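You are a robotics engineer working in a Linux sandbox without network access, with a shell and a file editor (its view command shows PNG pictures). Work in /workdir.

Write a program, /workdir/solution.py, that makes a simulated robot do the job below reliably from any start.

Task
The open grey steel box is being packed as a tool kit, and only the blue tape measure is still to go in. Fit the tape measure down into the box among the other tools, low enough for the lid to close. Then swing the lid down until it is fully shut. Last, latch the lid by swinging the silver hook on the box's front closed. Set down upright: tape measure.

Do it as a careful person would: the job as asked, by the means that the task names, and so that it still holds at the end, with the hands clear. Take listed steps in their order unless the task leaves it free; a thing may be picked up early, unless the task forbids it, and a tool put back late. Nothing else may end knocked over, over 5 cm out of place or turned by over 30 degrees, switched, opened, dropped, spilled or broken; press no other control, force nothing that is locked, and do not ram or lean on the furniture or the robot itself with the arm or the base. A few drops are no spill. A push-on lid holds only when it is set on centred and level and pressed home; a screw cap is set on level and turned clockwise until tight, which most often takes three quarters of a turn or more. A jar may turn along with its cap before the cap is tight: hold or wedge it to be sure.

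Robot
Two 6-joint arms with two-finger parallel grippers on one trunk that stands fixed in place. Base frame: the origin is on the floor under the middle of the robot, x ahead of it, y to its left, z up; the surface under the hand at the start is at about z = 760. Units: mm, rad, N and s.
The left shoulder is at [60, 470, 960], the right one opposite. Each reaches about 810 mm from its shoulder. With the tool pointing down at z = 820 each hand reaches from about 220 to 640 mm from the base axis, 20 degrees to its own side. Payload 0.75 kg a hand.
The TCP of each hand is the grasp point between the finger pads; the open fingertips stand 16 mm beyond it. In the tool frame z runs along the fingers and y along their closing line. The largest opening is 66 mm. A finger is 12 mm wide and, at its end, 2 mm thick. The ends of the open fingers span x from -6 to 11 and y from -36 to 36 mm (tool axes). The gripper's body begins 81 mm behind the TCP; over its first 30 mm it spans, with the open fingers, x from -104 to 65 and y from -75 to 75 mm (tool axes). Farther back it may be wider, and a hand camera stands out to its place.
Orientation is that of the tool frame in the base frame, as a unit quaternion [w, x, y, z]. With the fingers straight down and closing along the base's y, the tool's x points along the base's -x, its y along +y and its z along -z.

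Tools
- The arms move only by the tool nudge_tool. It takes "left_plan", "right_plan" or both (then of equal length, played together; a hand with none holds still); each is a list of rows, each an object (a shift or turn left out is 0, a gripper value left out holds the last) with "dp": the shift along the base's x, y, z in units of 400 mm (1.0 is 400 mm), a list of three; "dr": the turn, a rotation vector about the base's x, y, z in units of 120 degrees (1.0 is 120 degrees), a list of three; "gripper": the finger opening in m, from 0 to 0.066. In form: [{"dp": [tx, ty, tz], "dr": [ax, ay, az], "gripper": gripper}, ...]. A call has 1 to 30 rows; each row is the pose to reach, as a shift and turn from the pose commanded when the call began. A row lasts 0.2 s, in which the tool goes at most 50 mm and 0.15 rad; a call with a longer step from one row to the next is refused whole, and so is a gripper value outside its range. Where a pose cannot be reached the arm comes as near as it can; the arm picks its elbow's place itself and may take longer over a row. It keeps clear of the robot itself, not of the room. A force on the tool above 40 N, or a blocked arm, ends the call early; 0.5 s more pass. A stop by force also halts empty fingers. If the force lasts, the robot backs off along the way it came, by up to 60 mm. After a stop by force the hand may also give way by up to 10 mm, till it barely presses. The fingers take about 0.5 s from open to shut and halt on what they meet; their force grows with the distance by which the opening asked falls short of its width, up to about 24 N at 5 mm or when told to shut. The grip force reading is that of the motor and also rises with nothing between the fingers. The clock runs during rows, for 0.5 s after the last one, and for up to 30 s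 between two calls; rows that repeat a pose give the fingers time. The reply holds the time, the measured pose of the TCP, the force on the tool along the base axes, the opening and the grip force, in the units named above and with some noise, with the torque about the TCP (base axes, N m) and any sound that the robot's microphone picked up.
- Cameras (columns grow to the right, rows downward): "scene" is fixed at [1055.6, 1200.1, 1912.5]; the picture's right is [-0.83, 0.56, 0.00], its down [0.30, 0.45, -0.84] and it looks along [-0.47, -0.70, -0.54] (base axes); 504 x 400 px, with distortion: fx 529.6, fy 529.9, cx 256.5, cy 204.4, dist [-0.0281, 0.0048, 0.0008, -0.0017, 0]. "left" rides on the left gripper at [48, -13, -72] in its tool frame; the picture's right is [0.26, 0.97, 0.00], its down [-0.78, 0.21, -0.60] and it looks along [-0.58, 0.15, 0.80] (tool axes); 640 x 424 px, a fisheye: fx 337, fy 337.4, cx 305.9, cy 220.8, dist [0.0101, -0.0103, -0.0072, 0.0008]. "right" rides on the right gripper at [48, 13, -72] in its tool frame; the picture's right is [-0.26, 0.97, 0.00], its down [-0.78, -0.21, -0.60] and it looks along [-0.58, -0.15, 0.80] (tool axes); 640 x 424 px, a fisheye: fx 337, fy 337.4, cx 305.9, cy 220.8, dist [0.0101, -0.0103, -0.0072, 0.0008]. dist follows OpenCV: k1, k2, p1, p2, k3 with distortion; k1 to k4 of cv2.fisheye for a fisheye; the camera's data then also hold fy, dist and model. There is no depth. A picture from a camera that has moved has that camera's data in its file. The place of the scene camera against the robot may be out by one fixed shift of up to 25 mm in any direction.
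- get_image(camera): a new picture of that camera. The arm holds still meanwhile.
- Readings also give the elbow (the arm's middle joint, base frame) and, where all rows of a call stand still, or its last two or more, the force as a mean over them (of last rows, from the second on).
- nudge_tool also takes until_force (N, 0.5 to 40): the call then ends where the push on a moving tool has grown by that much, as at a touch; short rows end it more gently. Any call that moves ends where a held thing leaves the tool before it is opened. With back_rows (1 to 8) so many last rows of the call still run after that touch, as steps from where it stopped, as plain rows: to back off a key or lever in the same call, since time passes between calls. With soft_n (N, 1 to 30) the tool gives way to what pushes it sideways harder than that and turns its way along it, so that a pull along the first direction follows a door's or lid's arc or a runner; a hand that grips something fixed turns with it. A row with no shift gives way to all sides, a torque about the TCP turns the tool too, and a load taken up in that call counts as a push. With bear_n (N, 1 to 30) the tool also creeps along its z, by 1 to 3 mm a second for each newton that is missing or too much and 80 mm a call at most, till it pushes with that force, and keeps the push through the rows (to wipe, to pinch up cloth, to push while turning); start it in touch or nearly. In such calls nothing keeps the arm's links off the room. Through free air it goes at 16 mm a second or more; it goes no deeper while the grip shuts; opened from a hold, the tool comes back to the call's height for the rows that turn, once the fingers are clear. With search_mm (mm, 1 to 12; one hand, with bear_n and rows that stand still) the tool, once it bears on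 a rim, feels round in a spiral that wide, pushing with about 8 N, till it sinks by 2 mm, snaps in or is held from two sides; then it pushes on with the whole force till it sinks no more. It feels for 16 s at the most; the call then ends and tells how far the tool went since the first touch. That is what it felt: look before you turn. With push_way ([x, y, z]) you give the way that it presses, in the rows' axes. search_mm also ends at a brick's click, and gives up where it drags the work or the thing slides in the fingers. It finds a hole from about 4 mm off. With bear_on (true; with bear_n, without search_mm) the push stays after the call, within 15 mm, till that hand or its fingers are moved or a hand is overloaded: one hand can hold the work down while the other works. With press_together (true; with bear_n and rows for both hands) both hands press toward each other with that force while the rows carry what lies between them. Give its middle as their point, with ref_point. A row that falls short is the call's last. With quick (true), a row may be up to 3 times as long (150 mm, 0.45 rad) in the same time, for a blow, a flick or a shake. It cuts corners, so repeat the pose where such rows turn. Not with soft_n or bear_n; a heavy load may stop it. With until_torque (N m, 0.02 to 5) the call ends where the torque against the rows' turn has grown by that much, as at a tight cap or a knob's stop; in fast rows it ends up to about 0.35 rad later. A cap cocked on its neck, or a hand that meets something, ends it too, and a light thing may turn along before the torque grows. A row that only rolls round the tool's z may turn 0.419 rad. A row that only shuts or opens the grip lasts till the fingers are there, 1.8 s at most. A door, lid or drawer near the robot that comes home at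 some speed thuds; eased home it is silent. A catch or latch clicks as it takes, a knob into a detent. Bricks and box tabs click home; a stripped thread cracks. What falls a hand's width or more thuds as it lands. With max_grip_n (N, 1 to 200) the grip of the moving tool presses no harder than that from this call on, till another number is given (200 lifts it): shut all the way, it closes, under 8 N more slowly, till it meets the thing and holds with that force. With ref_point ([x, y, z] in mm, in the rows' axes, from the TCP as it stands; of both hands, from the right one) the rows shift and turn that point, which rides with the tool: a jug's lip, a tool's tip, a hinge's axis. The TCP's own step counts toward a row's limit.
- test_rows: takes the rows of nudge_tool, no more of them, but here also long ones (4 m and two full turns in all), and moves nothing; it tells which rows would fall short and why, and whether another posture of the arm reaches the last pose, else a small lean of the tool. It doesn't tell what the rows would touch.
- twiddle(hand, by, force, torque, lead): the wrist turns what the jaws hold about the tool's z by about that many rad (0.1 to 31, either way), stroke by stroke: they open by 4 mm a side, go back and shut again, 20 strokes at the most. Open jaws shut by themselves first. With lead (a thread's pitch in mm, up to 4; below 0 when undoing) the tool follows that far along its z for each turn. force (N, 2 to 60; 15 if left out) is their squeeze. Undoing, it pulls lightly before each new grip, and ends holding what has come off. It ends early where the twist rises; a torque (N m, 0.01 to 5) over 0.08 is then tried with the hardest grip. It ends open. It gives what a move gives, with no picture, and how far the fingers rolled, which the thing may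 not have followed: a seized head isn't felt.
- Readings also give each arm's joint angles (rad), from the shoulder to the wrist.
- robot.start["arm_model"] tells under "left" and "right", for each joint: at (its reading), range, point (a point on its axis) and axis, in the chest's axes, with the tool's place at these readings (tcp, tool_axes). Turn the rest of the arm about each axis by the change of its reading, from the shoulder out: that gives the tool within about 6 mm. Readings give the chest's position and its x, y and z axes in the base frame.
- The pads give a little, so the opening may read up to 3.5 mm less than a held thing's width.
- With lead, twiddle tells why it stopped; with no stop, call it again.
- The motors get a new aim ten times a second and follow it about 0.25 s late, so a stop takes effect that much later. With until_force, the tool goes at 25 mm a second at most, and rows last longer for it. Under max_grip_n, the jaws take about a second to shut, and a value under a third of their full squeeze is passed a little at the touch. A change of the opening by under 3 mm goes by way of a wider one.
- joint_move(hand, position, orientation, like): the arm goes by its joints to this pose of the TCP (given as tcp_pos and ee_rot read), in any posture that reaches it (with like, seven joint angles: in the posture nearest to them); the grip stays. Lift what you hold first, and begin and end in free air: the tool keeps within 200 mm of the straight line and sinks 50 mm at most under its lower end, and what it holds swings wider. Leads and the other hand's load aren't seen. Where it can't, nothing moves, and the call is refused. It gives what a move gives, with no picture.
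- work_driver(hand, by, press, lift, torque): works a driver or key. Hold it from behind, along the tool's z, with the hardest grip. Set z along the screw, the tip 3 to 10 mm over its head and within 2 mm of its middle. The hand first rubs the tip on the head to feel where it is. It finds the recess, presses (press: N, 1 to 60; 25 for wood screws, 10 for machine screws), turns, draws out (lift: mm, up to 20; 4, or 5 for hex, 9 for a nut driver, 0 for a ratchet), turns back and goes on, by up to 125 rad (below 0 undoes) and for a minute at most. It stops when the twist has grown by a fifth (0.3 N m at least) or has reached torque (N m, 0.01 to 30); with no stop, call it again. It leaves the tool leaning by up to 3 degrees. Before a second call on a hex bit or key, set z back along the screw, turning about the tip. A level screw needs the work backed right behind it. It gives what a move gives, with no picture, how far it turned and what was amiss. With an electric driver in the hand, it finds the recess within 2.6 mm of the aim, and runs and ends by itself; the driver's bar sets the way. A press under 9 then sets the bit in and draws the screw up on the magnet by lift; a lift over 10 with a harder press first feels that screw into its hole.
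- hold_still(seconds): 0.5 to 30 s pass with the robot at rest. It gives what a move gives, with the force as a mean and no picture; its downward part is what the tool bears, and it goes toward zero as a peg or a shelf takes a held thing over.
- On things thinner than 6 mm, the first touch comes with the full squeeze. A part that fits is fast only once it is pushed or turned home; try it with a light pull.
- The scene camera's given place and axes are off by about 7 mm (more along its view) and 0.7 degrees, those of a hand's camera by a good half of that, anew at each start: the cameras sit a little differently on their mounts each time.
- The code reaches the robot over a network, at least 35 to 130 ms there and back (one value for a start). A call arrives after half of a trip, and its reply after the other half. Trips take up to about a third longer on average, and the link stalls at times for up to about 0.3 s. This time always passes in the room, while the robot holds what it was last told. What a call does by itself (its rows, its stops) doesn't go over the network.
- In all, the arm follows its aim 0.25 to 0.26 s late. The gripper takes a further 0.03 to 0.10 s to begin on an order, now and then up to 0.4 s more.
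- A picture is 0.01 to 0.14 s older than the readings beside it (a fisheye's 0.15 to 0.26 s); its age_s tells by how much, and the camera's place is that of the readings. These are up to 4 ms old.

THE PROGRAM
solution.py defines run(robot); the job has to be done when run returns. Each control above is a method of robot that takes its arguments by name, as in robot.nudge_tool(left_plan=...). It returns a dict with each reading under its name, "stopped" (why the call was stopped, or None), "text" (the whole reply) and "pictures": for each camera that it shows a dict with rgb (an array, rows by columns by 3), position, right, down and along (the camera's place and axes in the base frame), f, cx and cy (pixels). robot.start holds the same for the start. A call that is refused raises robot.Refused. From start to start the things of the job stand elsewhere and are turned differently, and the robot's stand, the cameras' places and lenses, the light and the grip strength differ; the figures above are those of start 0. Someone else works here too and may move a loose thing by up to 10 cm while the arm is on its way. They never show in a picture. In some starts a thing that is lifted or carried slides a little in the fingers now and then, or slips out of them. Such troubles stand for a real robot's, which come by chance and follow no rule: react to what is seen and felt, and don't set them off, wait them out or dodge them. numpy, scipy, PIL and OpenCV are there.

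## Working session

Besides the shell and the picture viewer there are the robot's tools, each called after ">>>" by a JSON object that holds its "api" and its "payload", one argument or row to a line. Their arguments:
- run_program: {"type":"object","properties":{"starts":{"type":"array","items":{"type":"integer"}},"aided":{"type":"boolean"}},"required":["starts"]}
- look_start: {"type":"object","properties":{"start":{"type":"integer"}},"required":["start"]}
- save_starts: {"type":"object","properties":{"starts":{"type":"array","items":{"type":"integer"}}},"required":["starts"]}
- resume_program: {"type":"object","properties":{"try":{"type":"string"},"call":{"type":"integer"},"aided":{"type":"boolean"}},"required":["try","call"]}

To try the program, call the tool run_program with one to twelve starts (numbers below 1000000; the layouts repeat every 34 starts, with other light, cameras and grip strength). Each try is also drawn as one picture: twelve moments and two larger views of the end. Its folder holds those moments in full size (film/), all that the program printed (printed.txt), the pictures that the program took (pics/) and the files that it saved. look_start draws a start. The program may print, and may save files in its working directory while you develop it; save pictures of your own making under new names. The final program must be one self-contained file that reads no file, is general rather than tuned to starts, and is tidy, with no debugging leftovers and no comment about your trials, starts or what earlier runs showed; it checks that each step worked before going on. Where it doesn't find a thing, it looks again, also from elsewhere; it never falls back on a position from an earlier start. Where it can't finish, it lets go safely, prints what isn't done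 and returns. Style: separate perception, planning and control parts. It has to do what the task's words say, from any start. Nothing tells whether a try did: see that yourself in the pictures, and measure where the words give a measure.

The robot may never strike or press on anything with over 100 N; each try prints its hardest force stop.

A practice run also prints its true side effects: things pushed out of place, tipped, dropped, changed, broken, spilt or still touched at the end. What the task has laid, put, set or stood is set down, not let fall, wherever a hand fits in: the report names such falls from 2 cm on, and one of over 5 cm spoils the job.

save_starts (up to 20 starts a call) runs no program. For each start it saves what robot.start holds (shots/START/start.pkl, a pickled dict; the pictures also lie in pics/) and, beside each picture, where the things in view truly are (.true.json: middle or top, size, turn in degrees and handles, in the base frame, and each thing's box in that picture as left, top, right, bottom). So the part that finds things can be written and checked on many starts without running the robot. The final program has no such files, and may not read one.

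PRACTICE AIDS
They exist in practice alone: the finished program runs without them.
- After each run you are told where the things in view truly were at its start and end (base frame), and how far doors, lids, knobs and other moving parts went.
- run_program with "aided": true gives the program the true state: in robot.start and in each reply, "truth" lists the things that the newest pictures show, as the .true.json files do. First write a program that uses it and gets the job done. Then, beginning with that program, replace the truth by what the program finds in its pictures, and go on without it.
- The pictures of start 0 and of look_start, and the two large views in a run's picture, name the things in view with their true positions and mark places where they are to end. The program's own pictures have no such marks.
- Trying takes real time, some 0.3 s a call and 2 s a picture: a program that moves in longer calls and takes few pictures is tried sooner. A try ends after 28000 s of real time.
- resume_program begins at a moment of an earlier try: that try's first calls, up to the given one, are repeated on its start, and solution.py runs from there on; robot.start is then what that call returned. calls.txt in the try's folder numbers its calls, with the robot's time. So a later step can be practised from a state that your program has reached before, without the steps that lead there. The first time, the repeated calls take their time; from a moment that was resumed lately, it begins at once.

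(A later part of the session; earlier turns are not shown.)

```bash
cd /workdir; python3 -c "
import json,pickle
for i in range(34):
    t=json.load(open(f'shots/{i}/pics/000_scene.true.json'))
    s=pickle.load(open(f'shots/{i}/start.pkl','rb'))
    print('---',i, s['left_tcp_pos'], s['right_tcp_pos'], s['chest position'], s['pictures']['scene']['position'])
    for th in t['things']:
        print('   ',{k:v for k,v in th.items() if k not in ('box','moves')})
"
```

```text
--- 0 [300.5, 469.9, 1158.6] [300.5, -469.8, 1158.2] [-0.2, -0.2, 960.1] [1055.6 1200.1 1912.5]
    {'name': 'tape measure', 'centre': [352.0, 261.0, 793.0], 'size': [72.0, 32.0, 67.0], 'yaw': 120.0, 'tilt': 1, 'foot_top_z': [760.0, 827.0]}
    {'name': 'safe box', 'top': [420.0, 0.0, 764.0], 'size': [374.0, 184.0], 'yaw': -90.0}
    {'name': 'battery box lid', 'centre': [568.0, 1.0, 980.0], 'handles': [[593.0, 95.0, 1085.0]], 'axis': [0.0, 1.0, 0.0], 'pivot': [522.0, 0.0, 884.0], 'now': 105.0, 'shut_open': [0.0, 105.0]}
    {'name': 'battery box hook', 'centre': [311.0, -26.0, 857.0], 'handles': [[303.0, -34.0, 856.0]], 'axis': [1.0, 0.0, 0.0], 'pivot': [315.0, 0.0, 855.0], 'now': 70.0, 'shut_open': [0.0, 70.0]}
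    {'name': 'sanding block', 'centre': [400.0, 410.0, 775.0], 'size': [110.0, 62.0, 30.0], 'yaw': -90.0, 'tilt': 0, 'foot_top_z': [760.0, 790.0]}
--- 1 [300.4, 470.3, 1158.3] [300.4, -470.4, 1158.5] [-0.1, -0.1, 959.9] [ 255.2 -107.1 1935.4]
    {'name': 'tape measure', 'centre': [386.0, 187.0, 793.0], 'size': [72.0, 32.0, 67.0], 'yaw': 1.0, 'tilt': 1, 'foot_top_z': [760.0, 827.0]}
    {'name': 'safe box', 'top': [351.0, -73.0, 764.0], 'size': [374.0, 184.0], 'yaw': -93.0}
    {'name': 'battery box lid', 'centre': [499.0, -80.0, 980.0], 'handles': [[529.0, 12.0, 1085.0]], 'axis': [0.05, 1.0, 0.0], 'pivot': [453.0, -79.0, 884.0], 'now': 105.0, 'shut_open': [0.0, 105.0]}
    {'name': 'battery box hook', 'centre': [241.0, -93.0, 857.0], 'handles': [[232.0, -101.0, 856.0]], 'axis': [1.0, -0.05, 0.0], 'pivot': [246.0, -67.0, 855.0], 'now': 70.0, 'shut_open': [0.0, 70.0]}
    {'name': 'sanding block', 'centre': [350.0, 310.0, 775.0], 'size': [110.0, 62.0, 30.0], 'yaw': -90.0, 'tilt': 0, 'foot_top_z': [760.0, 790.0]}
    {'name': 'black propeller', 'centre': [611.0, -397.0, 874.0], 'size': [159.0, 154.0, 9.0], 'yaw': -134.0, 'tilt': 90, 'foot_top_z': [798.0, 951.0]}
    {'name': 'motor bell', 'centre': [627.0, -413.0, 874.0], 'axis': [-0.72, 0.69, 0.0], 'pivot': [641.0, -426.0, 874.0], 'now': 0.0, 'shut_open': [0.0, 360.0]}
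--- 2 [300.4, 470.1, 1157.4] [300.3, -469.8, 1158.1] [0.1, 0.1, 960.0] [ 655.  -706.8 2040.2]
    {'name': 'tape measure', 'centre': [533.0, 333.0, 793.0], 'size': [72.0, 32.0, 67.0], 'yaw': -141.0, 'tilt': 1, 'foot_top_z': [760.0, 827.0]}
    {'name': 'safe box', 'top': [470.0, 0.0, 764.0], 'size': [374.0, 184.0], 'yaw': -90.0}
    {'name': 'battery box lid', 'centre': [618.0, 1.0, 980.0], 'handles': [[643.0, 95.0, 1085.0]], 'axis': [0.0, 1.0, 0.0], 'pivot': [572.0, 0.0, 884.0], 'now': 105.0, 'shut_open': [0.0, 105.0]}
    {'name': 'battery box hook', 'centre': [361.0, -26.0, 857.0], 'handles': [[353.0, -34.0, 856.0]], 'axis': [1.0, 0.0, 0.0], 'pivot': [365.0, 0.0, 855.0], 'now': 70.0, 'shut_open': [0.0, 70.0]}
    {'name': 'sanding block', 'centre': [450.0, 410.0, 775.0], 'size': [110.0, 62.0, 30.0], 'yaw': -90.0, 'tilt': 0, 'foot_top_z': [760.0, 790.0]}
--- 3 [300.5, 470.3, 1158.4] [300.5, -470.5, 1158.6] [-0.1, 0.1, 960.1] [ 854.8 -253.3 1682.9]
    {'name': 'tape measure', 'centre': [267.0, 380.0, 793.0], 'size': [72.0, 32.0, 67.0], 'yaw': -81.0, 'tilt': 1, 'foot_top_z': [760.0, 827.0]}
    {'name': 'safe box', 'top': [370.0, 0.0, 764.0], 'size': [374.0, 184.0], 'yaw': -90.0}
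    {'name': 'battery box lid', 'centre': [518.0, 1.0, 980.0], 'handles': [[543.0, 95.0, 1085.0]], 'axis': [0.0, 1.0, 0.0], 'pivot': [472.0, 0.0, 884.0], 'now': 105.0, 'shut_open': [0.0, 105.0]}
    {'name': 'battery box hook', 'centre': [261.0, -26.0, 857.0], 'handles': [[253.0, -34.0, 856.0]], 'axis': [1.0, 0.0, 0.0], 'pivot': [265.0, 0.0, 855.0], 'now': 70.0, 'shut_open': [0.0, 70.0]}
    {'name': 'sanding block', 'centre': [350.0, 410.0, 775.0], 'size': [110.0, 62.0, 30.0], 'yaw': -90.0, 'tilt': 0, 'foot_top_z': [760.0, 790.0]}
--- 4 [300.6, 470.5, 1157.8] [300.6, -469.4, 1158.3] [-0.0, -0.0, 960.0] [-300.6 -662.7 1899.7]
    {'name': 'tape measure', 'centre': [503.0, 245.0, 793.0], 'size': [72.0, 32.0, 67.0], 'yaw': -177.0, 'tilt': 1, 'foot_top_z': [760.0, 827.0]}
    {'name': 'safe box', 'top': [420.0, -50.0, 764.0], 'size': [374.0, 184.0], 'yaw': -90.0}
    {'name': 'battery box lid', 'centre': [568.0, -49.0, 980.0], 'handles': [[593.0, 45.0, 1085.0]], 'axis': [0.0, 1.0, 0.0], 'pivot': [522.0, -50.0, 884.0], 'now': 105.0, 'shut_open': [0.0, 105.0]}
    {'name': 'battery box hook', 'centre': [311.0, -76.0, 857.0], 'handles': [[303.0, -84.0, 856.0]], 'axis': [1.0, 0.0, 0.0], 'pivot': [315.0, -50.0, 855.0], 'now': 70.0, 'shut_open': [0.0, 70.0]}
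    {'name': 'sanding block', 'centre': [400.0, 360.0, 775.0], 'size': [110.0, 62.0, 30.0], 'yaw': -90.0, 'tilt': 0, 'foot_top_z': [760.0, 790.0]}
--- 5 [300.4, 469.9, 1158.2] [300.6, -469.7, 1158.1] [0.0, -0.0, 960.1] [ -41.6  494.6 1726.6]
    {'name': 'tape measure', 'centre': [269.0, 131.0, 793.0], 'size': [72.0, 32.0, 67.0], 'yaw': -172.0, 'tilt': 1, 'foot_top_z': [760.0, 827.0]}
    {'name': 'safe box', 'top': [370.0, -100.0, 764.0], 'size': [374.0, 184.0], 'yaw': -90.0}
    {'name': 'battery box lid', 'centre': [518.0, -99.0, 980.0], 'handles': [[543.0, -5.0, 1085.0]], 'axis': [0.0, 1.0, 0.0], 'pivot': [472.0, -100.0, 884.0], 'now': 105.0, 'shut_open': [0.0, 105.0]}
    {'name': 'battery box hook', 'centre': [261.0, -126.0, 857.0], 'handles': [[253.0, -134.0, 856.0]], 'axis': [1.0, 0.0, 0.0], 'pivot': [265.0, -100.0, 855.0], 'now': 70.0, 'shut_open': [0.0, 70.0]}
    {'name': 'sanding block', 'centre': [350.0, 310.0, 775.0], 'size': [110.0, 62.0, 30.0], 'yaw': -90.0, 'tilt': 0, 'foot_top_z': [760.0, 790.0]}
    {'name': 'black propeller', 'centre': [611.0, -397.0, 874.0], 'size': [159.0, 154.0, 9.0], 'yaw': -134.0, 'tilt': 90, 'foot_top_z': [798.0, 951.0]}
    {'name': 'motor bell', 'centre': [627.0, -413.0, 874.0], 'axis': [-0.72, 0.69, 0.0], 'pivot': [641.0, -426.0, 874.0], 'now': 0.0, 'shut_open': [0.0, 360.0]}
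--- 6 [300.5, 470.1, 1158.3] [300.7, -470.3, 1158.5] [-0.0, 0.1, 960.0] [-188.6 -365.1 1758.1]
    {'name': 'tape measure', 'centre': [411.0, 210.0, 793.0], 'size': [72.0, 32.0, 67.0], 'yaw': -14.0, 'tilt': 1, 'foot_top_z': [760.0, 827.0]}
    {'name': 'safe box', 'top': [322.0, -93.0, 764.0], 'size': [374.0, 184.0], 'yaw': -89.0}
    {'name': 'battery box lid', 'centre': [470.0, -88.0, 980.0], 'handles': [[493.0, 6.0, 1085.0]], 'axis': [-0.02, 1.0, 0.0], 'pivot': [424.0, -91.0, 884.0], 'now': 105.0, 'shut_open': [0.0, 105.0]}
    {'name': 'battery box hook', 'centre': [214.0, -121.0, 857.0], 'handles': [[206.0, -130.0, 856.0]], 'axis': [1.0, 0.02, 0.0], 'pivot': [217.0, -96.0, 855.0], 'now': 70.0, 'shut_open': [0.0, 70.0]}
    {'name': 'sanding block', 'centre': [350.0, 360.0, 775.0], 'size': [110.0, 62.0, 30.0], 'yaw': -90.0, 'tilt': 0, 'foot_top_z': [760.0, 790.0]}
    {'name': 'black propeller', 'centre': [611.0, -347.0, 874.0], 'size': [159.0, 154.0, 9.0], 'yaw': -134.0, 'tilt': 90, 'foot_top_z': [798.0, 951.0]}
    {'name': 'motor bell', 'centre': [627.0, -363.0, 874.0], 'axis': [-0.72, 0.69, 0.0], 'pivot': [641.0, -376.0, 874.0], 'now': 0.0, 'shut_open': [0.0, 360.0]}
--- 7 [300.5, 470.2, 1158.2] [300.4, -469.8, 1158.6] [0.0, 0.1, 960.0] [ 349.6 -555.4 1750.9]
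    {'name': 'tape measure', 'centre': [298.0, 374.0, 793.0], 'size': [72.0, 32.0, 67.0], 'yaw': 142.0, 'tilt': 1, 'foot_top_z': [760.0, 827.0]}
    {'name': 'safe box', 'top': [420.0, -50.0, 764.0], 'size': [374.0, 184.0], 'yaw': -90.0}
    {'name': 'battery box lid', 'centre': [568.0, -49.0, 980.0], 'handles': [[593.0, 45.0, 1085.0]], 'axis': [0.0, 1.0, 0.0], 'pivot': [522.0, -50.0, 884.0], 'now': 105.0, 'shut_open': [0.0, 105.0]}
    {'name': 'battery box hook', 'centre': [311.0, -76.0, 857.0], 'handles': [[303.0, -84.0, 856.0]], 'axis': [1.0, 0.0, 0.0], 'pivot': [315.0, -50.0, 855.0], 'now': 70.0, 'shut_open': [0.0, 70.0]}
    {'name': 'sanding block', 'centre': [400.0, 360.0, 775.0], 'size': [110.0, 62.0, 30.0], 'yaw': -90.0, 'tilt': 0, 'foot_top_z': [760.0, 790.0]}
--- 8 [300.5, 470.6, 1158.1] [300.3, -470.1, 1158.4] [-0.1, 0.1, 960.0] [ -11.  -607.1 1648.1]
    {'name': 'tape measure', 'centre': [256.0, 344.0, 793.0], 'size': [72.0, 32.0, 67.0], 'yaw': -37.0, 'tilt': 1, 'foot_top_z': [760.0, 827.0]}
    {'name': 'safe box', 'top': [360.0, 25.0, 764.0], 'size': [374.0, 184.0], 'yaw': -89.0}
    {'name': 'battery box lid', 'centre': [508.0, 28.0, 980.0], 'handles': [[532.0, 122.0, 1085.0]], 'axis': [-0.01, 1.0, 0.0], 'pivot': [462.0, 26.0, 884.0], 'now': 105.0, 'shut_open': [0.0, 105.0]}
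    {'name': 'battery box hook', 'centre': [252.0, -2.0, 857.0], 'handles': [[243.0, -10.0, 856.0]], 'axis': [1.0, 0.01, 0.0], 'pivot': [255.0, 24.0, 855.0], 'now': 70.0, 'shut_open': [0.0, 70.0]}
    {'name': 'sanding block', 'centre': [350.0, 410.0, 775.0], 'size': [110.0, 62.0, 30.0], 'yaw': -90.0, 'tilt': 0, 'foot_top_z': [760.0, 790.0]}
--- 9 [300.4, 470.5, 1157.5] [300.5, -469.4, 1158.3] [-0.1, 0.0, 960.2] [-242.3 -747.  1964.5]
    {'name': 'tape measure', 'centre': [261.0, 427.0, 793.0], 'size': [72.0, 32.0, 67.0], 'yaw': -74.0, 'tilt': 1, 'foot_top_z': [760.0, 827.0]}
    {'name': 'safe box', 'top': [332.0, -52.0, 764.0], 'size': [374.0, 184.0], 'yaw': -84.0}
    {'name': 'battery box lid', 'centre': [479.0, -35.0, 980.0], 'handles': [[494.0, 61.0, 1085.0]], 'axis': [-0.11, 0.99, 0.0], 'pivot': [433.0, -41.0, 884.0], 'now': 105.0, 'shut_open': [0.0, 105.0]}
    {'name': 'battery box hook', 'centre': [227.0, -89.0, 857.0], 'handles': [[219.0, -99.0, 856.0]], 'axis': [0.99, 0.11, 0.0], 'pivot': [227.0, -63.0, 855.0], 'now': 70.0, 'shut_open': [0.0, 70.0]}
    {'name': 'sanding block', 'centre': [350.0, 460.0, 775.0], 'size': [110.0, 62.0, 30.0], 'yaw': -90.0, 'tilt': 0, 'foot_top_z': [760.0, 790.0]}
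--- 10 [300.4, 470.3, 1158.5] [300.4, -470.2, 1157.9] [-0.0, -0.2, 959.9] [-161.3  371.  1717.8]
    {'name': 'tape measure', 'centre': [346.0, 311.0, 793.0], 'size': [72.0, 32.0, 67.0], 'yaw': 159.0, 'tilt': 1, 'foot_top_z': [760.0, 827.0]}
    {'name': 'safe box', 'top': [400.0, 31.0, 764.0], 'size': [374.0, 184.0], 'yaw': -84.0}
    {'name': 'battery box lid', 'centre': [547.0, 48.0, 980.0], 'handles': [[562.0, 144.0, 1085.0]], 'axis': [-0.11, 0.99, 0.0], 'pivot': [501.0, 42.0, 884.0], 'now': 105.0, 'shut_open': [0.0, 105.0]}
    {'name': 'battery box hook', 'centre': [295.0, -6.0, 857.0], 'handles': [[287.0, -16.0, 856.0]], 'axis': [0.99, 0.11, 0.0], 'pivot': [295.0, 20.0, 855.0], 'now': 70.0, 'shut_open': [0.0, 70.0]}
    {'name': 'sanding block', 'centre': [400.0, 410.0, 775.0], 'size': [110.0, 62.0, 30.0], 'yaw': -90.0, 'tilt': 0, 'foot_top_z': [760.0, 790.0]}
--- 11 [300.2, 469.9, 1158.9] [300.5, -469.7, 1158.5] [0.1, -0.0, 960.1] [-161.6 -578.6 1578.9]
    {'name': 'tape measure', 'centre': [255.0, 228.0, 793.0], 'size': [72.0, 32.0, 67.0], 'yaw': 76.0, 'tilt': 1, 'foot_top_z': [760.0, 827.0]}
    {'name': 'safe box', 'top': [370.0, -50.0, 764.0], 'size': [374.0, 184.0], 'yaw': -90.0}
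    {'name': 'battery box lid', 'centre': [518.0, -49.0, 980.0], 'handles': [[543.0, 45.0, 1085.0]], 'axis': [0.0, 1.0, 0.0], 'pivot': [472.0, -50.0, 884.0], 'now': 105.0, 'shut_open': [0.0, 105.0]}
    {'name': 'battery box hook', 'centre': [261.0, -76.0, 857.0], 'handles': [[253.0, -84.0, 856.0]], 'axis': [1.0, 0.0, 0.0], 'pivot': [265.0, -50.0, 855.0], 'now': 70.0, 'shut_open': [0.0, 70.0]}
    {'name': 'sanding block', 'centre': [350.0, 360.0, 775.0], 'size': [110.0, 62.0, 30.0], 'yaw': -90.0, 'tilt': 0, 'foot_top_z': [760.0, 790.0]}
    {'name': 'black propeller', 'centre': [611.0, -347.0, 874.0], 'size': [159.0, 154.0, 9.0], 'yaw': -134.0, 'tilt': 90, 'foot_top_z': [798.0, 951.0]}
    {'name': 'motor bell', 'centre': [627.0, -363.0, 874.0], 'axis': [-0.72, 0.69, 0.0], 'pivot': [641.0, -376.0, 874.0], 'now': 0.0, 'shut_open': [0.0, 360.0]}
--- 12 [300.5, 469.9, 1158.2] [300.7, -470.1, 1158.4] [0.1, -0.2, 960.0] [ 429.5 -598.1 1697.1]
    {'name': 'tape measure', 'centre': [359.0, 296.0, 793.0], 'size': [72.0, 32.0, 67.0], 'yaw': -60.0, 'tilt': 1, 'foot_top_z': [760.0, 827.0]}
    {'name': 'safe box', 'top': [370.0, 0.0, 764.0], 'size': [374.0, 184.0], 'yaw': -90.0}
    {'name': 'battery box lid', 'centre': [518.0, 1.0, 980.0], 'handles': [[543.0, 95.0, 1085.0]], 'axis': [0.0, 1.0, 0.0], 'pivot': [472.0, 0.0, 884.0], 'now': 105.0, 'shut_open': [0.0, 105.0]}
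    {'name': 'battery box hook', 'centre': [261.0, -26.0, 857.0], 'handles': [[253.0, -34.0, 856.0]], 'axis': [1.0, 0.0, 0.0], 'pivot': [265.0, 0.0, 855.0], 'now': 70.0, 'shut_open': [0.0, 70.0]}
    {'name': 'sanding block', 'centre': [350.0, 410.0, 775.0], 'size': [110.0, 62.0, 30.0], 'yaw': -90.0, 'tilt': 0, 'foot_top_z': [760.0, 790.0]}
--- 13 [300.0, 469.9, 1158.1] [300.8, -470.2, 1158.3] [0.0, -0.0, 960.0] [-103.9 -589.7 1621.1]
    {'name': 'tape measure', 'centre': [229.0, 280.0, 793.0], 'size': [72.0, 32.0, 67.0], 'yaw': 125.0, 'tilt': 1, 'foot_top_z': [760.0, 827.0]}
    {'name': 'safe box', 'top': [365.0, -66.0, 764.0], 'size': [374.0, 184.0], 'yaw': -87.0}
    {'name': 'battery box lid', 'centre': [513.0, -57.0, 980.0], 'handles': [[533.0, 38.0, 1085.0]], 'axis': [-0.05, 1.0, 0.0], 'pivot': [467.0, -61.0, 884.0], 'now': 105.0, 'shut_open': [0.0, 105.0]}
    {'name': 'battery box hook', 'centre': [258.0, -97.0, 857.0], 'handles': [[250.0, -106.0, 856.0]], 'axis': [1.0, 0.05, 0.0], 'pivot': [260.0, -71.0, 855.0], 'now': 70.0, 'shut_open': [0.0, 70.0]}
    {'name': 'sanding block', 'centre': [350.0, 360.0, 775.0], 'size': [110.0, 62.0, 30.0], 'yaw': -90.0, 'tilt': 0, 'foot_top_z': [760.0, 790.0]}
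    {'name': 'black propeller', 'centre': [611.0, -347.0, 874.0], 'size': [159.0, 154.0, 9.0], 'yaw': -134.0, 'tilt': 90, 'foot_top_z': [798.0, 951.0]}
    {'name': 'motor bell', 'centre': [627.0, -363.0, 874.0], 'axis': [-0.72, 0.69, 0.0], 'pivot': [641.0, -376.0, 874.0], 'now': 0.0, 'shut_open': [0.0, 360.0]}
--- 14 [300.8, 470.2, 1157.9] [300.7, -469.8, 1158.0] [-0.1, 0.0, 960.0] [  31.7  539.2 1709.3]
    {'name': 'tape measure', 'centre': [330.0, 145.0, 793.0], 'size': [72.0, 32.0, 67.0], 'yaw': -157.0, 'tilt': 1, 'foot_top_z': [760.0, 827.0]}
    {'name': 'safe box', 'top': [395.0, -147.0, 764.0], 'size': [374.0, 184.0], 'yaw': -86.0}
    {'name': 'battery box lid', 'centre': [542.0, -135.0, 980.0], 'handles': [[561.0, -40.0, 1085.0]], 'axis': [-0.07, 1.0, 0.0], 'pivot': [497.0, -140.0, 884.0], 'now': 105.0, 'shut_open': [0.0, 105.0]}
    {'name': 'battery box hook', 'centre': [288.0, -180.0, 857.0], 'handles': [[281.0, -190.0, 856.0]], 'axis': [1.0, 0.07, 0.0], 'pivot': [290.0, -155.0, 855.0], 'now': 70.0, 'shut_open': [0.0, 70.0]}
    {'name': 'sanding block', 'centre': [400.0, 260.0, 775.0], 'size': [110.0, 62.0, 30.0], 'yaw': -90.0, 'tilt': 0, 'foot_top_z': [760.0, 790.0]}
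--- 15 [300.5, 470.1, 1158.0] [300.1, -469.6, 1158.2] [0.1, -0.0, 960.0] [-142.8 -681.4 1992.3]
    {'name': 'tape measure', 'centre': [353.0, 222.0, 793.0], 'size': [72.0, 32.0, 67.0], 'yaw': -95.0, 'tilt': 1, 'foot_top_z': [760.0, 827.0]}
    {'name': 'safe box', 'top': [392.0, -62.0, 764.0], 'size': [374.0, 184.0], 'yaw': -96.0}
< truncated lines 104-131 >
...7] [0.0, 0.2, 960.0] [-259.  -764.9 1872.2]
    {'name': 'tape measure', 'centre': [367.0, 292.0, 793.0], 'size': [72.0, 32.0, 67.0], 'yaw': -86.0, 'tilt': 1, 'foot_top_z': [760.0, 827.0]}
    {'name': 'safe box', 'top': [370.0, 0.0, 764.0], 'size': [374.0, 184.0], 'yaw': -90.0}
    {'name': 'battery box lid', 'centre': [518.0, 1.0, 980.0], 'handles': [[543.0, 95.0, 1085.0]], 'axis': [0.0, 1.0, 0.0], 'pivot': [472.0, 0.0, 884.0], 'now': 105.0, 'shut_open': [0.0, 105.0]}
    {'name': 'battery box hook', 'centre': [261.0, -26.0, 857.0], 'handles': [[253.0, -34.0, 856.0]], 'axis': [1.0, 0.0, 0.0], 'pivot': [265.0, 0.0, 855.0], 'now': 70.0, 'shut_open': [0.0, 70.0]}
    {'name': 'sanding block', 'centre': [350.0, 410.0, 775.0], 'size': [110.0, 62.0, 30.0], 'yaw': -90.0, 'tilt': 0, 'foot_top_z': [760.0, 790.0]}
--- 21 [300.5, 470.2, 1158.2] [300.6, -470.1, 1158.5] [-0.1, -0.1, 960.0] [-148.2  522.4 1640.2]
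    {'name': 'tape measure', 'centre': [334.0, 234.0, 793.0], 'size': [72.0, 32.0, 67.0], 'yaw': -3.0, 'tilt': 1, 'foot_top_z': [760.0, 827.0]}
    {'name': 'safe box', 'top': [370.0, -50.0, 764.0], 'size': [374.0, 184.0], 'yaw': -90.0}
    {'name': 'battery box lid', 'centre': [518.0, -49.0, 980.0], 'handles': [[543.0, 45.0, 1085.0]], 'axis': [0.0, 1.0, 0.0], 'pivot': [472.0, -50.0, 884.0], 'now': 105.0, 'shut_open': [0.0, 105.0]}
    {'name': 'battery box hook', 'centre': [261.0, -76.0, 857.0], 'handles': [[253.0, -84.0, 856.0]], 'axis': [1.0, 0.0, 0.0], 'pivot': [265.0, -50.0, 855.0], 'now': 70.0, 'shut_open': [0.0, 70.0]}
    {'name': 'sanding block', 'centre': [350.0, 360.0, 775.0], 'size': [110.0, 62.0, 30.0], 'yaw': -90.0, 'tilt': 0, 'foot_top_z': [760.0, 790.0]}
    {'name': 'black propeller', 'centre': [611.0, -347.0, 874.0], 'size': [159.0, 154.0, 9.0], 'yaw': -134.0, 'tilt': 90, 'foot_top_z': [798.0, 951.0]}
    {'name': 'motor bell', 'centre': [627.0, -363.0, 874.0], 'axis': [-0.72, 0.69, 0.0], 'pivot': [641.0, -376.0, 874.0], 'now': 0.0, 'shut_open': [0.0, 360.0]}
--- 22 [300.3, 470.2, 1158.0] [300.2, -469.3, 1158.3] [-0.0, -0.1, 960.1] [-140.3 -548.  1626.3]
    {'name': 'tape measure', 'centre': [313.0, 151.0, 793.0], 'size': [72.0, 32.0, 67.0], 'yaw': 65.0, 'tilt': 1, 'foot_top_z': [760.0, 827.0]}
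    {'name': 'safe box', 'top': [370.0, -100.0, 764.0], 'size': [374.0, 184.0], 'yaw': -90.0}
    {'name': 'battery box lid', 'centre': [518.0, -99.0, 980.0], 'handles': [[543.0, -5.0, 1085.0]], 'axis': [0.0, 1.0, 0.0], 'pivot': [472.0, -100.0, 884.0], 'now': 105.0, 'shut_open': [0.0, 105.0]}
    {'name': 'battery box hook', 'centre': [261.0, -126.0, 857.0], 'handles': [[253.0, -134.0, 856.0]], 'axis': [1.0, 0.0, 0.0], 'pivot': [265.0, -100.0, 855.0], 'now': 70.0, 'shut_open': [0.0, 70.0]}
    {'name': 'sanding block', 'centre': [350.0, 310.0, 775.0], 'size': [110.0, 62.0, 30.0], 'yaw': -90.0, 'tilt': 0, 'foot_top_z': [760.0, 790.0]}
    {'name': 'black propeller', 'centre': [611.0, -397.0, 874.0], 'size': [159.0, 154.0, 9.0], 'yaw': -134.0, 'tilt': 90, 'foot_top_z': [798.0, 951.0]}
    {'name': 'motor bell', 'centre': [627.0, -413.0, 874.0], 'axis': [-0.72, 0.69, 0.0], 'pivot': [641.0, -426.0, 874.0], 'now': 0.0, 'shut_open': [0.0, 360.0]}
--- 23 [300.4, 469.6, 1158.3] [300.2, -469.9, 1158.4] [0.2, -0.0, 959.9] [ 469.6 -522.9 1753.6]
    {'name': 'tape measure', 'centre': [413.0, 345.0, 793.0], 'size': [72.0, 32.0, 67.0], 'yaw': -64.0, 'tilt': 1, 'foot_top_z': [760.0, 827.0]}
    {'name': 'safe box', 'top': [387.0, 51.0, 764.0], 'size': [374.0, 184.0], 'yaw': -90.0}
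    {'name': 'battery box lid', 'centre': [535.0, 54.0, 980.0], 'handles': [[559.0, 148.0, 1085.0]], 'axis': [-0.01, 1.0, 0.0], 'pivot': [489.0, 52.0, 884.0], 'now': 105.0, 'shut_open': [0.0, 105.0]}
    {'name': 'battery box hook', 'centre': [279.0, 24.0, 857.0], 'handles': [[270.0, 16.0, 856.0]], 'axis': [1.0, 0.01, 0.0], 'pivot': [282.0, 50.0, 855.0], 'now': 70.0, 'shut_open': [0.0, 70.0]}
    {'name': 'sanding block', 'centre': [400.0, 460.0, 775.0], 'size': [110.0, 62.0, 30.0], 'yaw': -90.0, 'tilt': 0, 'foot_top_z': [760.0, 790.0]}
--- 24 [300.1, 470.2, 1158.3] [300.3, -469.9, 1157.9] [0.1, -0.0, 960.0] [ 231.8 -538.3 1761.6]
    {'name': 'tape measure', 'centre': [308.0, 168.0, 793.0], 'size': [72.0, 32.0, 67.0], 'yaw': 5.0, 'tilt': 1, 'foot_top_z': [760.0, 827.0]}
    {'name': 'safe box', 'top': [386.0, -142.0, 764.0], 'size': [374.0, 184.0], 'yaw': -95.0}
    {'name': 'battery box lid', 'centre': [533.0, -152.0, 980.0], 'handles': [[566.0, -61.0, 1085.0]], 'axis': [0.08, 1.0, 0.0], 'pivot': [488.0, -150.0, 884.0], 'now': 105.0, 'shut_open': [0.0, 105.0]}
    {'name': 'battery box hook', 'centre': [276.0, -159.0, 857.0], 'handles': [[267.0, -167.0, 856.0]], 'axis': [1.0, -0.08, 0.0], 'pivot': [281.0, -134.0, 855.0], 'now': 70.0, 'shut_open': [0.0, 70.0]}
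    {'name': 'sanding block', 'centre': [400.0, 260.0, 775.0], 'size': [110.0, 62.0, 30.0], 'yaw': -90.0, 'tilt': 0, 'foot_top_z': [760.0, 790.0]}
--- 25 [300.4, 470.1, 1158.0] [300.3, -469.7, 1158.4] [0.1, -0.2, 959.9] [ 165.5  557.7 1754. ]
    {'name': 'tape measure', 'centre': [410.0, 176.0, 793.0], 'size': [72.0, 32.0, 67.0], 'yaw': 148.0, 'tilt': 1, 'foot_top_z': [760.0, 827.0]}
    {'name': 'safe box', 'top': [308.0, -130.0, 764.0], 'size': [374.0, 184.0], 'yaw': -90.0}
    {'name': 'battery box lid', 'centre': [456.0, -129.0, 980.0], 'handles': [[481.0, -35.0, 1085.0]], 'axis': [0.0, 1.0, 0.0], 'pivot': [410.0, -130.0, 884.0], 'now': 105.0, 'shut_open': [0.0, 105.0]}
    {'name': 'battery box hook', 'centre': [199.0, -156.0, 857.0], 'handles': [[191.0, -164.0, 856.0]], 'axis': [1.0, 0.0, 0.0], 'pivot': [203.0, -130.0, 855.0], 'now': 70.0, 'shut_open': [0.0, 70.0]}
    {'name': 'sanding block', 'centre': [350.0, 310.0, 775.0], 'size': [110.0, 62.0, 30.0], 'yaw': -90.0, 'tilt': 0, 'foot_top_z': [760.0, 790.0]}
    {'name': 'black propeller', 'centre': [611.0, -397.0, 874.0], 'size': [159.0, 154.0, 9.0], 'yaw': -134.0, 'tilt': 90, 'foot_top_z': [798.0, 951.0]}
    {'name': 'motor bell', 'centre': [627.0, -413.0, 874.0], 'axis': [-0.72, 0.69, 0.0], 'pivot': [641.0, -426.0, 874.0], 'now': 0.0, 'shut_open': [0.0, 360.0]}
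    {'name': 'spring clamp', 'centre': [330.0, -236.0, 776.0], 'size': [152.0, 43.0, 23.0], 'yaw': -90.0, 'tilt': 1, 'foot_top_z': [763.0, 790.0], 'handles': [[308.0, -200.0, 776.0]]}
--- 26 [300.1, 470.1, 1158.3] [300.4, -470.0, 1158.7] [0.1, 0.0, 960.0] [-110.5  579.1 1606.3]
    {'name': 'tape measure', 'centre': [493.0, 205.0, 793.0], 'size': [72.0, 32.0, 67.0], 'yaw': 97.0, 'tilt': 1, 'foot_top_z': [760.0, 827.0]}
    {'name': 'safe box', 'top': [385.0, -105.0, 764.0], 'size': [374.0, 184.0], 'yaw': -85.0}
    {'name': 'battery box lid', 'centre': [532.0, -92.0, 980.0], 'handles': [[550.0, 4.0, 1085.0]], 'axis': [-0.08, 1.0, 0.0], 'pivot': [487.0, -97.0, 884.0], 'now': 105.0, 'shut_open': [0.0, 105.0]}
    {'name': 'battery box hook', 'centre': [279.0, -139.0, 857.0], 'handles': [[271.0, -148.0, 856.0]], 'axis': [1.0, 0.08, 0.0], 'pivot': [280.0, -113.0, 855.0], 'now': 70.0, 'shut_open': [0.0, 70.0]}
    {'name': 'sanding block', 'centre': [400.0, 260.0, 775.0], 'size': [110.0, 62.0, 30.0], 'yaw': -90.0, 'tilt': 0, 'foot_top_z': [760.0, 790.0]}
--- 27 [300.4, 469.9, 1157.6] [300.4, -470.3, 1158.2] [0.1, 0.0, 960.1] [ 419.9 -630.7 1669.8]
    {'name': 'tape measure', 'centre': [472.0, 302.0, 793.0], 'size': [72.0, 32.0, 67.0], 'yaw': -107.0, 'tilt': 1, 'foot_top_z': [760.0, 827.0]}
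    {'name': 'safe box', 'top': [395.0, -68.0, 764.0], 'size': [374.0, 184.0], 'yaw': -92.0}
    {'name': 'battery box lid', 'centre': [543.0, -71.0, 980.0], 'handles': [[571.0, 22.0, 1085.0]], 'axis': [0.03, 1.0, 0.0], 'pivot': [497.0, -71.0, 884.0], 'now': 105.0, 'shut_open': [0.0, 105.0]}
    {'name': 'battery box hook', 'centre': [286.0, -91.0, 857.0], 'handles': [[277.0, -99.0, 856.0]], 'axis': [1.0, -0.03, 0.0], 'pivot': [290.0, -65.0, 855.0], 'now': 70.0, 'shut_open': [0.0, 70.0]}
    {'name': 'sanding block', 'centre': [400.0, 410.0, 775.0], 'size': [110.0, 62.0, 30.0], 'yaw': -90.0, 'tilt': 0, 'foot_top_z': [760.0, 790.0]}
--- 28 [300.0, 469.9, 1157.7] [300.3, -470.2, 1158.3] [-0.2, -0.0, 960.0] [-218.8  359.8 1735.7]
    {'name': 'tape measure', 'centre': [284.0, 396.0, 793.0], 'size': [72.0, 32.0, 67.0], 'yaw': 101.0, 'tilt': 1, 'foot_top_z': [760.0, 827.0]}
    {'name': 'safe box', 'top': [320.0, 68.0, 764.0], 'size': [374.0, 184.0], 'yaw': -95.0}
    {'name': 'battery box lid', 'centre': [467.0, 57.0, 980.0], 'handles': [[501.0, 148.0, 1085.0]], 'axis': [0.09, 1.0, 0.0], 'pivot': [422.0, 59.0, 884.0], 'now': 105.0, 'shut_open': [0.0, 105.0]}
    {'name': 'battery box hook', 'centre': [210.0, 52.0, 857.0], 'handles': [[200.0, 44.0, 856.0]], 'axis': [1.0, -0.09, 0.0], 'pivot': [215.0, 77.0, 855.0], 'now': 70.0, 'shut_open': [0.0, 70.0]}
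    {'name': 'sanding block', 'centre': [350.0, 460.0, 775.0], 'size': [110.0, 62.0, 30.0], 'yaw': -90.0, 'tilt': 0, 'foot_top_z': [760.0, 790.0]}
--- 29 [300.2, 469.7, 1158.4] [300.4, -469.7, 1158.3] [0.1, 0.0, 960.0] [-356.4 -759.9 1810.7]
    {'name': 'tape measure', 'centre': [256.0, 171.0, 793.0], 'size': [72.0, 32.0, 67.0], 'yaw': 18.0, 'tilt': 1, 'foot_top_z': [760.0, 827.0]}
    {'name': 'safe box', 'top': [370.0, -100.0, 764.0], 'size': [374.0, 184.0], 'yaw': -90.0}
    {'name': 'battery box lid', 'centre': [518.0, -99.0, 980.0], 'handles': [[543.0, -5.0, 1085.0]], 'axis': [0.0, 1.0, 0.0], 'pivot': [472.0, -100.0, 884.0], 'now': 105.0, 'shut_open': [0.0, 105.0]}
    {'name': 'battery box hook', 'centre': [261.0, -126.0, 857.0], 'handles': [[253.0, -134.0, 856.0]], 'axis': [1.0, 0.0, 0.0], 'pivot': [265.0, -100.0, 855.0], 'now': 70.0, 'shut_open': [0.0, 70.0]}
    {'name': 'sanding block', 'centre': [350.0, 310.0, 775.0], 'size': [110.0, 62.0, 30.0], 'yaw': -90.0, 'tilt': 0, 'foot_top_z': [760.0, 790.0]}
    {'name': 'black propeller', 'centre': [611.0, -397.0, 874.0], 'size': [159.0, 154.0, 9.0], 'yaw': -134.0, 'tilt': 90, 'foot_top_z': [798.0, 951.0]}
    {'name': 'motor bell', 'centre': [627.0, -413.0, 874.0], 'axis': [-0.72, 0.69, 0.0], 'pivot': [641.0, -426.0, 874.0], 'now': 0.0, 'shut_open': [0.0, 360.0]}
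--- 30 [300.2, 470.6, 1158.1] [300.4, -469.9, 1158.5] [0.0, 0.0, 959.8] [ 268.6 -527.5 1777.3]
    {'name': 'tape measure', 'centre': [281.0, 257.0, 793.0], 'size': [72.0, 32.0, 67.0], 'yaw': 12.0, 'tilt': 1, 'foot_top_z': [760.0, 827.0]}
    {'name': 'safe box', 'top': [345.0, -136.0, 764.0], 'size': [374.0, 184.0], 'yaw': -84.0}
    {'name': 'battery box lid', 'centre': [492.0, -119.0, 980.0], 'handles': [[508.0, -24.0, 1085.0]], 'axis': [-0.1, 0.99, 0.0], 'pivot': [446.0, -126.0, 884.0], 'now': 105.0, 'shut_open': [0.0, 105.0]}
    {'name': 'battery box hook', 'centre': [240.0, -173.0, 857.0], 'handles': [[232.0, -182.0, 856.0]], 'axis': [0.99, 0.1, 0.0], 'pivot': [240.0, -147.0, 855.0], 'now': 70.0, 'shut_open': [0.0, 70.0]}
    {'name': 'sanding block', 'centre': [350.0, 360.0, 775.0], 'size': [110.0, 62.0, 30.0], 'yaw': -90.0, 'tilt': 0, 'foot_top_z': [760.0, 790.0]}
    {'name': 'spinner nut', 'centre': [602.0, -339.0, 874.0], 'size': [10.0, 10.0, 13.0], 'yaw': -134.0, 'tilt': 90, 'foot_top_z': [870.0, 879.0]}
    {'name': 'black propeller', 'centre': [611.0, -347.0, 874.0], 'size': [159.0, 154.0, 9.0], 'yaw': -134.0, 'tilt': 90, 'foot_top_z': [798.0, 951.0]}
    {'name': 'motor bell', 'centre': [627.0, -363.0, 874.0], 'axis': [-0.72, 0.69, 0.0], 'pivot': [641.0, -376.0, 874.0], 'now': 0.0, 'shut_open': [0.0, 360.0]}
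--- 31 [300.3, 470.4, 1157.5] [300.7, -470.7, 1158.3] [-0.1, 0.1, 959.9] [-199.8 -376.4 1706.8]
    {'name': 'tape measure', 'centre': [289.0, 160.0, 793.0], 'size': [72.0, 32.0, 67.0], 'yaw': 48.0, 'tilt': 1, 'foot_top_z': [760.0, 827.0]}
    {'name': 'safe box', 'top': [370.0, -100.0, 764.0], 'size': [374.0, 184.0], 'yaw': -90.0}
    {'name': 'battery box lid', 'centre': [518.0, -99.0, 980.0], 'handles': [[543.0, -5.0, 1085.0]], 'axis': [0.0, 1.0, 0.0], 'pivot': [472.0, -100.0, 884.0], 'now': 105.0, 'shut_open': [0.0, 105.0]}
    {'name': 'battery box hook', 'centre': [261.0, -126.0, 857.0], 'handles': [[253.0, -134.0, 856.0]], 'axis': [1.0, 0.0, 0.0], 'pivot': [265.0, -100.0, 855.0], 'now': 70.0, 'shut_open': [0.0, 70.0]}
    {'name': 'sanding block', 'centre': [350.0, 310.0, 775.0], 'size': [110.0, 62.0, 30.0], 'yaw': -90.0, 'tilt': 0, 'foot_top_z': [760.0, 790.0]}
    {'name': 'black propeller', 'centre': [611.0, -397.0, 874.0], 'size': [159.0, 154.0, 9.0], 'yaw': -134.0, 'tilt': 90, 'foot_top_z': [798.0, 951.0]}
    {'name': 'motor bell', 'centre': [627.0, -413.0, 874.0], 'axis': [-0.72, 0.69, 0.0], 'pivot': [641.0, -426.0, 874.0], 'now': 0.0, 'shut_open': [0.0, 360.0]}
--- 32 [300.5, 470.3, 1157.8] [300.6, -469.7, 1158.0] [0.0, -0.1, 960.0] [  45.4  680.1 1585.3]
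    {'name': 'tape measure', 'centre': [268.0, 290.0, 793.0], 'size': [72.0, 32.0, 67.0], 'yaw': 130.0, 'tilt': 1, 'foot_top_z': [760.0, 827.0]}
    {'name': 'safe box', 'top': [370.0, 0.0, 764.0], 'size': [374.0, 184.0], 'yaw': -90.0}
    {'name': 'battery box lid', 'centre': [518.0, 1.0, 980.0], 'handles': [[543.0, 95.0, 1085.0]], 'axis': [0.0, 1.0, 0.0], 'pivot': [472.0, 0.0, 884.0], 'now': 105.0, 'shut_open': [0.0, 105.0]}
    {'name': 'battery box hook', 'centre': [261.0, -26.0, 857.0], 'handles': [[253.0, -34.0, 856.0]], 'axis': [1.0, 0.0, 0.0], 'pivot': [265.0, 0.0, 855.0], 'now': 70.0, 'shut_open': [0.0, 70.0]}
    {'name': 'sanding block', 'centre': [350.0, 410.0, 775.0], 'size': [110.0, 62.0, 30.0], 'yaw': -90.0, 'tilt': 0, 'foot_top_z': [760.0, 790.0]}
--- 33 [300.5, 470.3, 1157.5] [300.8, -470.2, 1158.3] [-0.0, -0.1, 960.2] [ 438.3  558.9 1727.4]
    {'name': 'tape measure', 'centre': [263.0, 147.0, 793.0], 'size': [72.0, 32.0, 67.0], 'yaw': -20.0, 'tilt': 1, 'foot_top_z': [760.0, 827.0]}
    {'name': 'safe box', 'top': [370.0, -100.0, 764.0], 'size': [374.0, 184.0], 'yaw': -90.0}
    {'name': 'battery box lid', 'centre': [518.0, -99.0, 980.0], 'handles': [[543.0, -5.0, 1085.0]], 'axis': [0.0, 1.0, 0.0], 'pivot': [472.0, -100.0, 884.0], 'now': 105.0, 'shut_open': [0.0, 105.0]}
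    {'name': 'battery box hook', 'centre': [261.0, -126.0, 857.0], 'handles': [[253.0, -134.0, 856.0]], 'axis': [1.0, 0.0, 0.0], 'pivot': [265.0, -100.0, 855.0], 'now': 70.0, 'shut_open': [0.0, 70.0]}
    {'name': 'sanding block', 'centre': [350.0, 310.0, 775.0], 'size': [110.0, 62.0, 30.0], 'yaw': -90.0, 'tilt': 0, 'foot_top_z': [760.0, 790.0]}
    {'name': 'spinner nut', 'centre': [602.0, -389.0, 874.0], 'size': [10.0, 10.0, 13.0], 'yaw': -134.0, 'tilt': 90, 'foot_top_z': [870.0, 879.0]}
    {'name': 'black propeller', 'centre': [611.0, -397.0, 874.0], 'size': [159.0, 154.0, 9.0], 'yaw': -134.0, 'tilt': 90, 'foot_top_z': [798.0, 951.0]}
    {'name': 'motor bell', 'centre': [627.0, -413.0, 874.0], 'axis': [-0.72, 0.69, 0.0], 'pivot': [641.0, -426.0, 874.0], 'now': 0.0, 'shut_open': [0.0, 360.0]}
```

```bash
cd /workdir; mkdir -p dev viz; cat > dev/common.py <<'E'
import json,pickle,numpy as np,cv2
def load(i):
    s=pickle.load(open(f'/workdir/shots/{i}/start.pkl','rb'))
    t={}
    for c in ('scene','left','right'):
        for th in json.load(open(f'/workdir/shots/{i}/pics/000_{c}.true.json'))['things']:
            t.setdefault(th['name'],th)
    return s,t
def montage(ims,cols):
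    h=max(i.shape[0] for i in ims); w=max(i.shape[1] for i in ims)
    rows=(len(ims)+cols-1)//cols
    M=np.zeros((rows*h,cols*w,3),np.uint8)
    for k,im in enumerate(ims):
        r,c=divmod(k,cols); M[r*h:r*h+im.shape[0],c*w:c*w+im.shape[1]]=im
    return M
def save(name,rgb): cv2.imwrite('/workdir/viz/'+name,cv2.cvtColor(np.ascontiguousarray(rgb),cv2.COLOR_RGB2BGR))
def label(im,t):
    im=np.ascontiguousarray(im).copy(); cv2.putText(im,str(t),(4,16),0,0.55,(255,255,0),2); return im
E
python3 -c "
import sys; sys.path.insert(0,'dev')
from common import *
ims=[];
for i in range(34):
    s,t=load(i); p=s['pictures']['scene']
    print(i,p['rgb'].shape,round(p['f']),t['safe box']['top'][:2],t['safe box']['yaw'],t['tape measure']['centre'][:2],t['tape measure']['yaw'], [k for k in t if k not in ('safe box','tape measure','battery box lid','battery box hook','sanding block','black propeller','motor bell','spinner nut')])
    ims.append(label(p['rgb'],i))
save('scenes_a.png',montage(ims[1:13],4))
"
```

```text
0 (400, 504, 3) 530 [420.0, 0.0] -90.0 [352.0, 261.0] 120.0 []
1 (400, 504, 3) 530 [351.0, -73.0] -93.0 [386.0, 187.0] 1.0 []
2 (400, 504, 3) 530 [470.0, 0.0] -90.0 [533.0, 333.0] -141.0 []
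3 (400, 504, 3) 368 [370.0, 0.0] -90.0 [267.0, 380.0] -81.0 []
4 (400, 504, 3) 530 [420.0, -50.0] -90.0 [503.0, 245.0] -177.0 []
5 (400, 504, 3) 530 [370.0, -100.0] -90.0 [269.0, 131.0] -172.0 []
6 (400, 504, 3) 428 [322.0, -93.0] -89.0 [411.0, 210.0] -14.0 []
7 (400, 504, 3) 407 [420.0, -50.0] -90.0 [298.0, 374.0] 142.0 []
8 (400, 504, 3) 458 [360.0, 25.0] -89.0 [256.0, 344.0] -37.0 []
9 (400, 504, 3) 530 [332.0, -52.0] -84.0 [261.0, 427.0] -74.0 []
10 (400, 504, 3) 489 [400.0, 31.0] -84.0 [346.0, 311.0] 159.0 []
11 (400, 504, 3) 438 [370.0, -50.0] -90.0 [255.0, 228.0] 76.0 []
12 (400, 504, 3) 462 [370.0, 0.0] -90.0 [359.0, 296.0] -60.0 []
13 (400, 504, 3) 445 [365.0, -66.0] -87.0 [229.0, 280.0] 125.0 []
14 (400, 504, 3) 433 [395.0, -147.0] -86.0 [330.0, 145.0] -157.0 []
15 (400, 504, 3) 530 [392.0, -62.0] -96.0 [353.0, 222.0] -95.0 []
16 (400, 504, 3) 423 [370.0, 0.0] -90.0 [275.0, 349.0] 81.0 []
17 (400, 504, 3) 430 [370.0, 0.0] -90.0 [390.0, 275.0] -36.0 []
18 (400, 504, 3) 371 [412.0, -9.0] -89.0 [289.0, 285.0] -170.0 []
19 (400, 504, 3) 427 [411.0, -32.0] -84.0 [308.0, 354.0] 121.0 []
20 (400, 504, 3) 530 [370.0, 0.0] -90.0 [367.0, 292.0] -86.0 []
21 (400, 504, 3) 498 [370.0, -50.0] -90.0 [334.0, 234.0] -3.0 []
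22 (400, 504, 3) 480 [370.0, -100.0] -90.0 [313.0, 151.0] 65.0 []
23 (400, 504, 3) 449 [387.0, 51.0] -90.0 [413.0, 345.0] -64.0 []
24 (400, 504, 3) 379 [386.0, -142.0] -95.0 [308.0, 168.0] 5.0 []
25 (400, 504, 3) 454 [308.0, -130.0] -90.0 [410.0, 176.0] 148.0 ['spring clamp']
26 (400, 504, 3) 467 [385.0, -105.0] -85.0 [493.0, 205.0] 97.0 []
27 (400, 504, 3) 398 [395.0, -68.0] -92.0 [472.0, 302.0] -107.0 []
28 (400, 504, 3) 483 [320.0, 68.0] -95.0 [284.0, 396.0] 101.0 []
29 (400, 504, 3) 530 [370.0, -100.0] -90.0 [256.0, 171.0] 18.0 []
30 (400, 504, 3) 364 [345.0, -136.0] -84.0 [281.0, 257.0] 12.0 []
31 (400, 504, 3) 415 [370.0, -100.0] -90.0 [289.0, 160.0] 48.0 []
32 (400, 504, 3) 442 [370.0, 0.0] -90.0 [268.0, 290.0] 130.0 []
33 (400, 504, 3) 499 [370.0, -100.0] -90.0 [263.0, 147.0] -20.0 []
```

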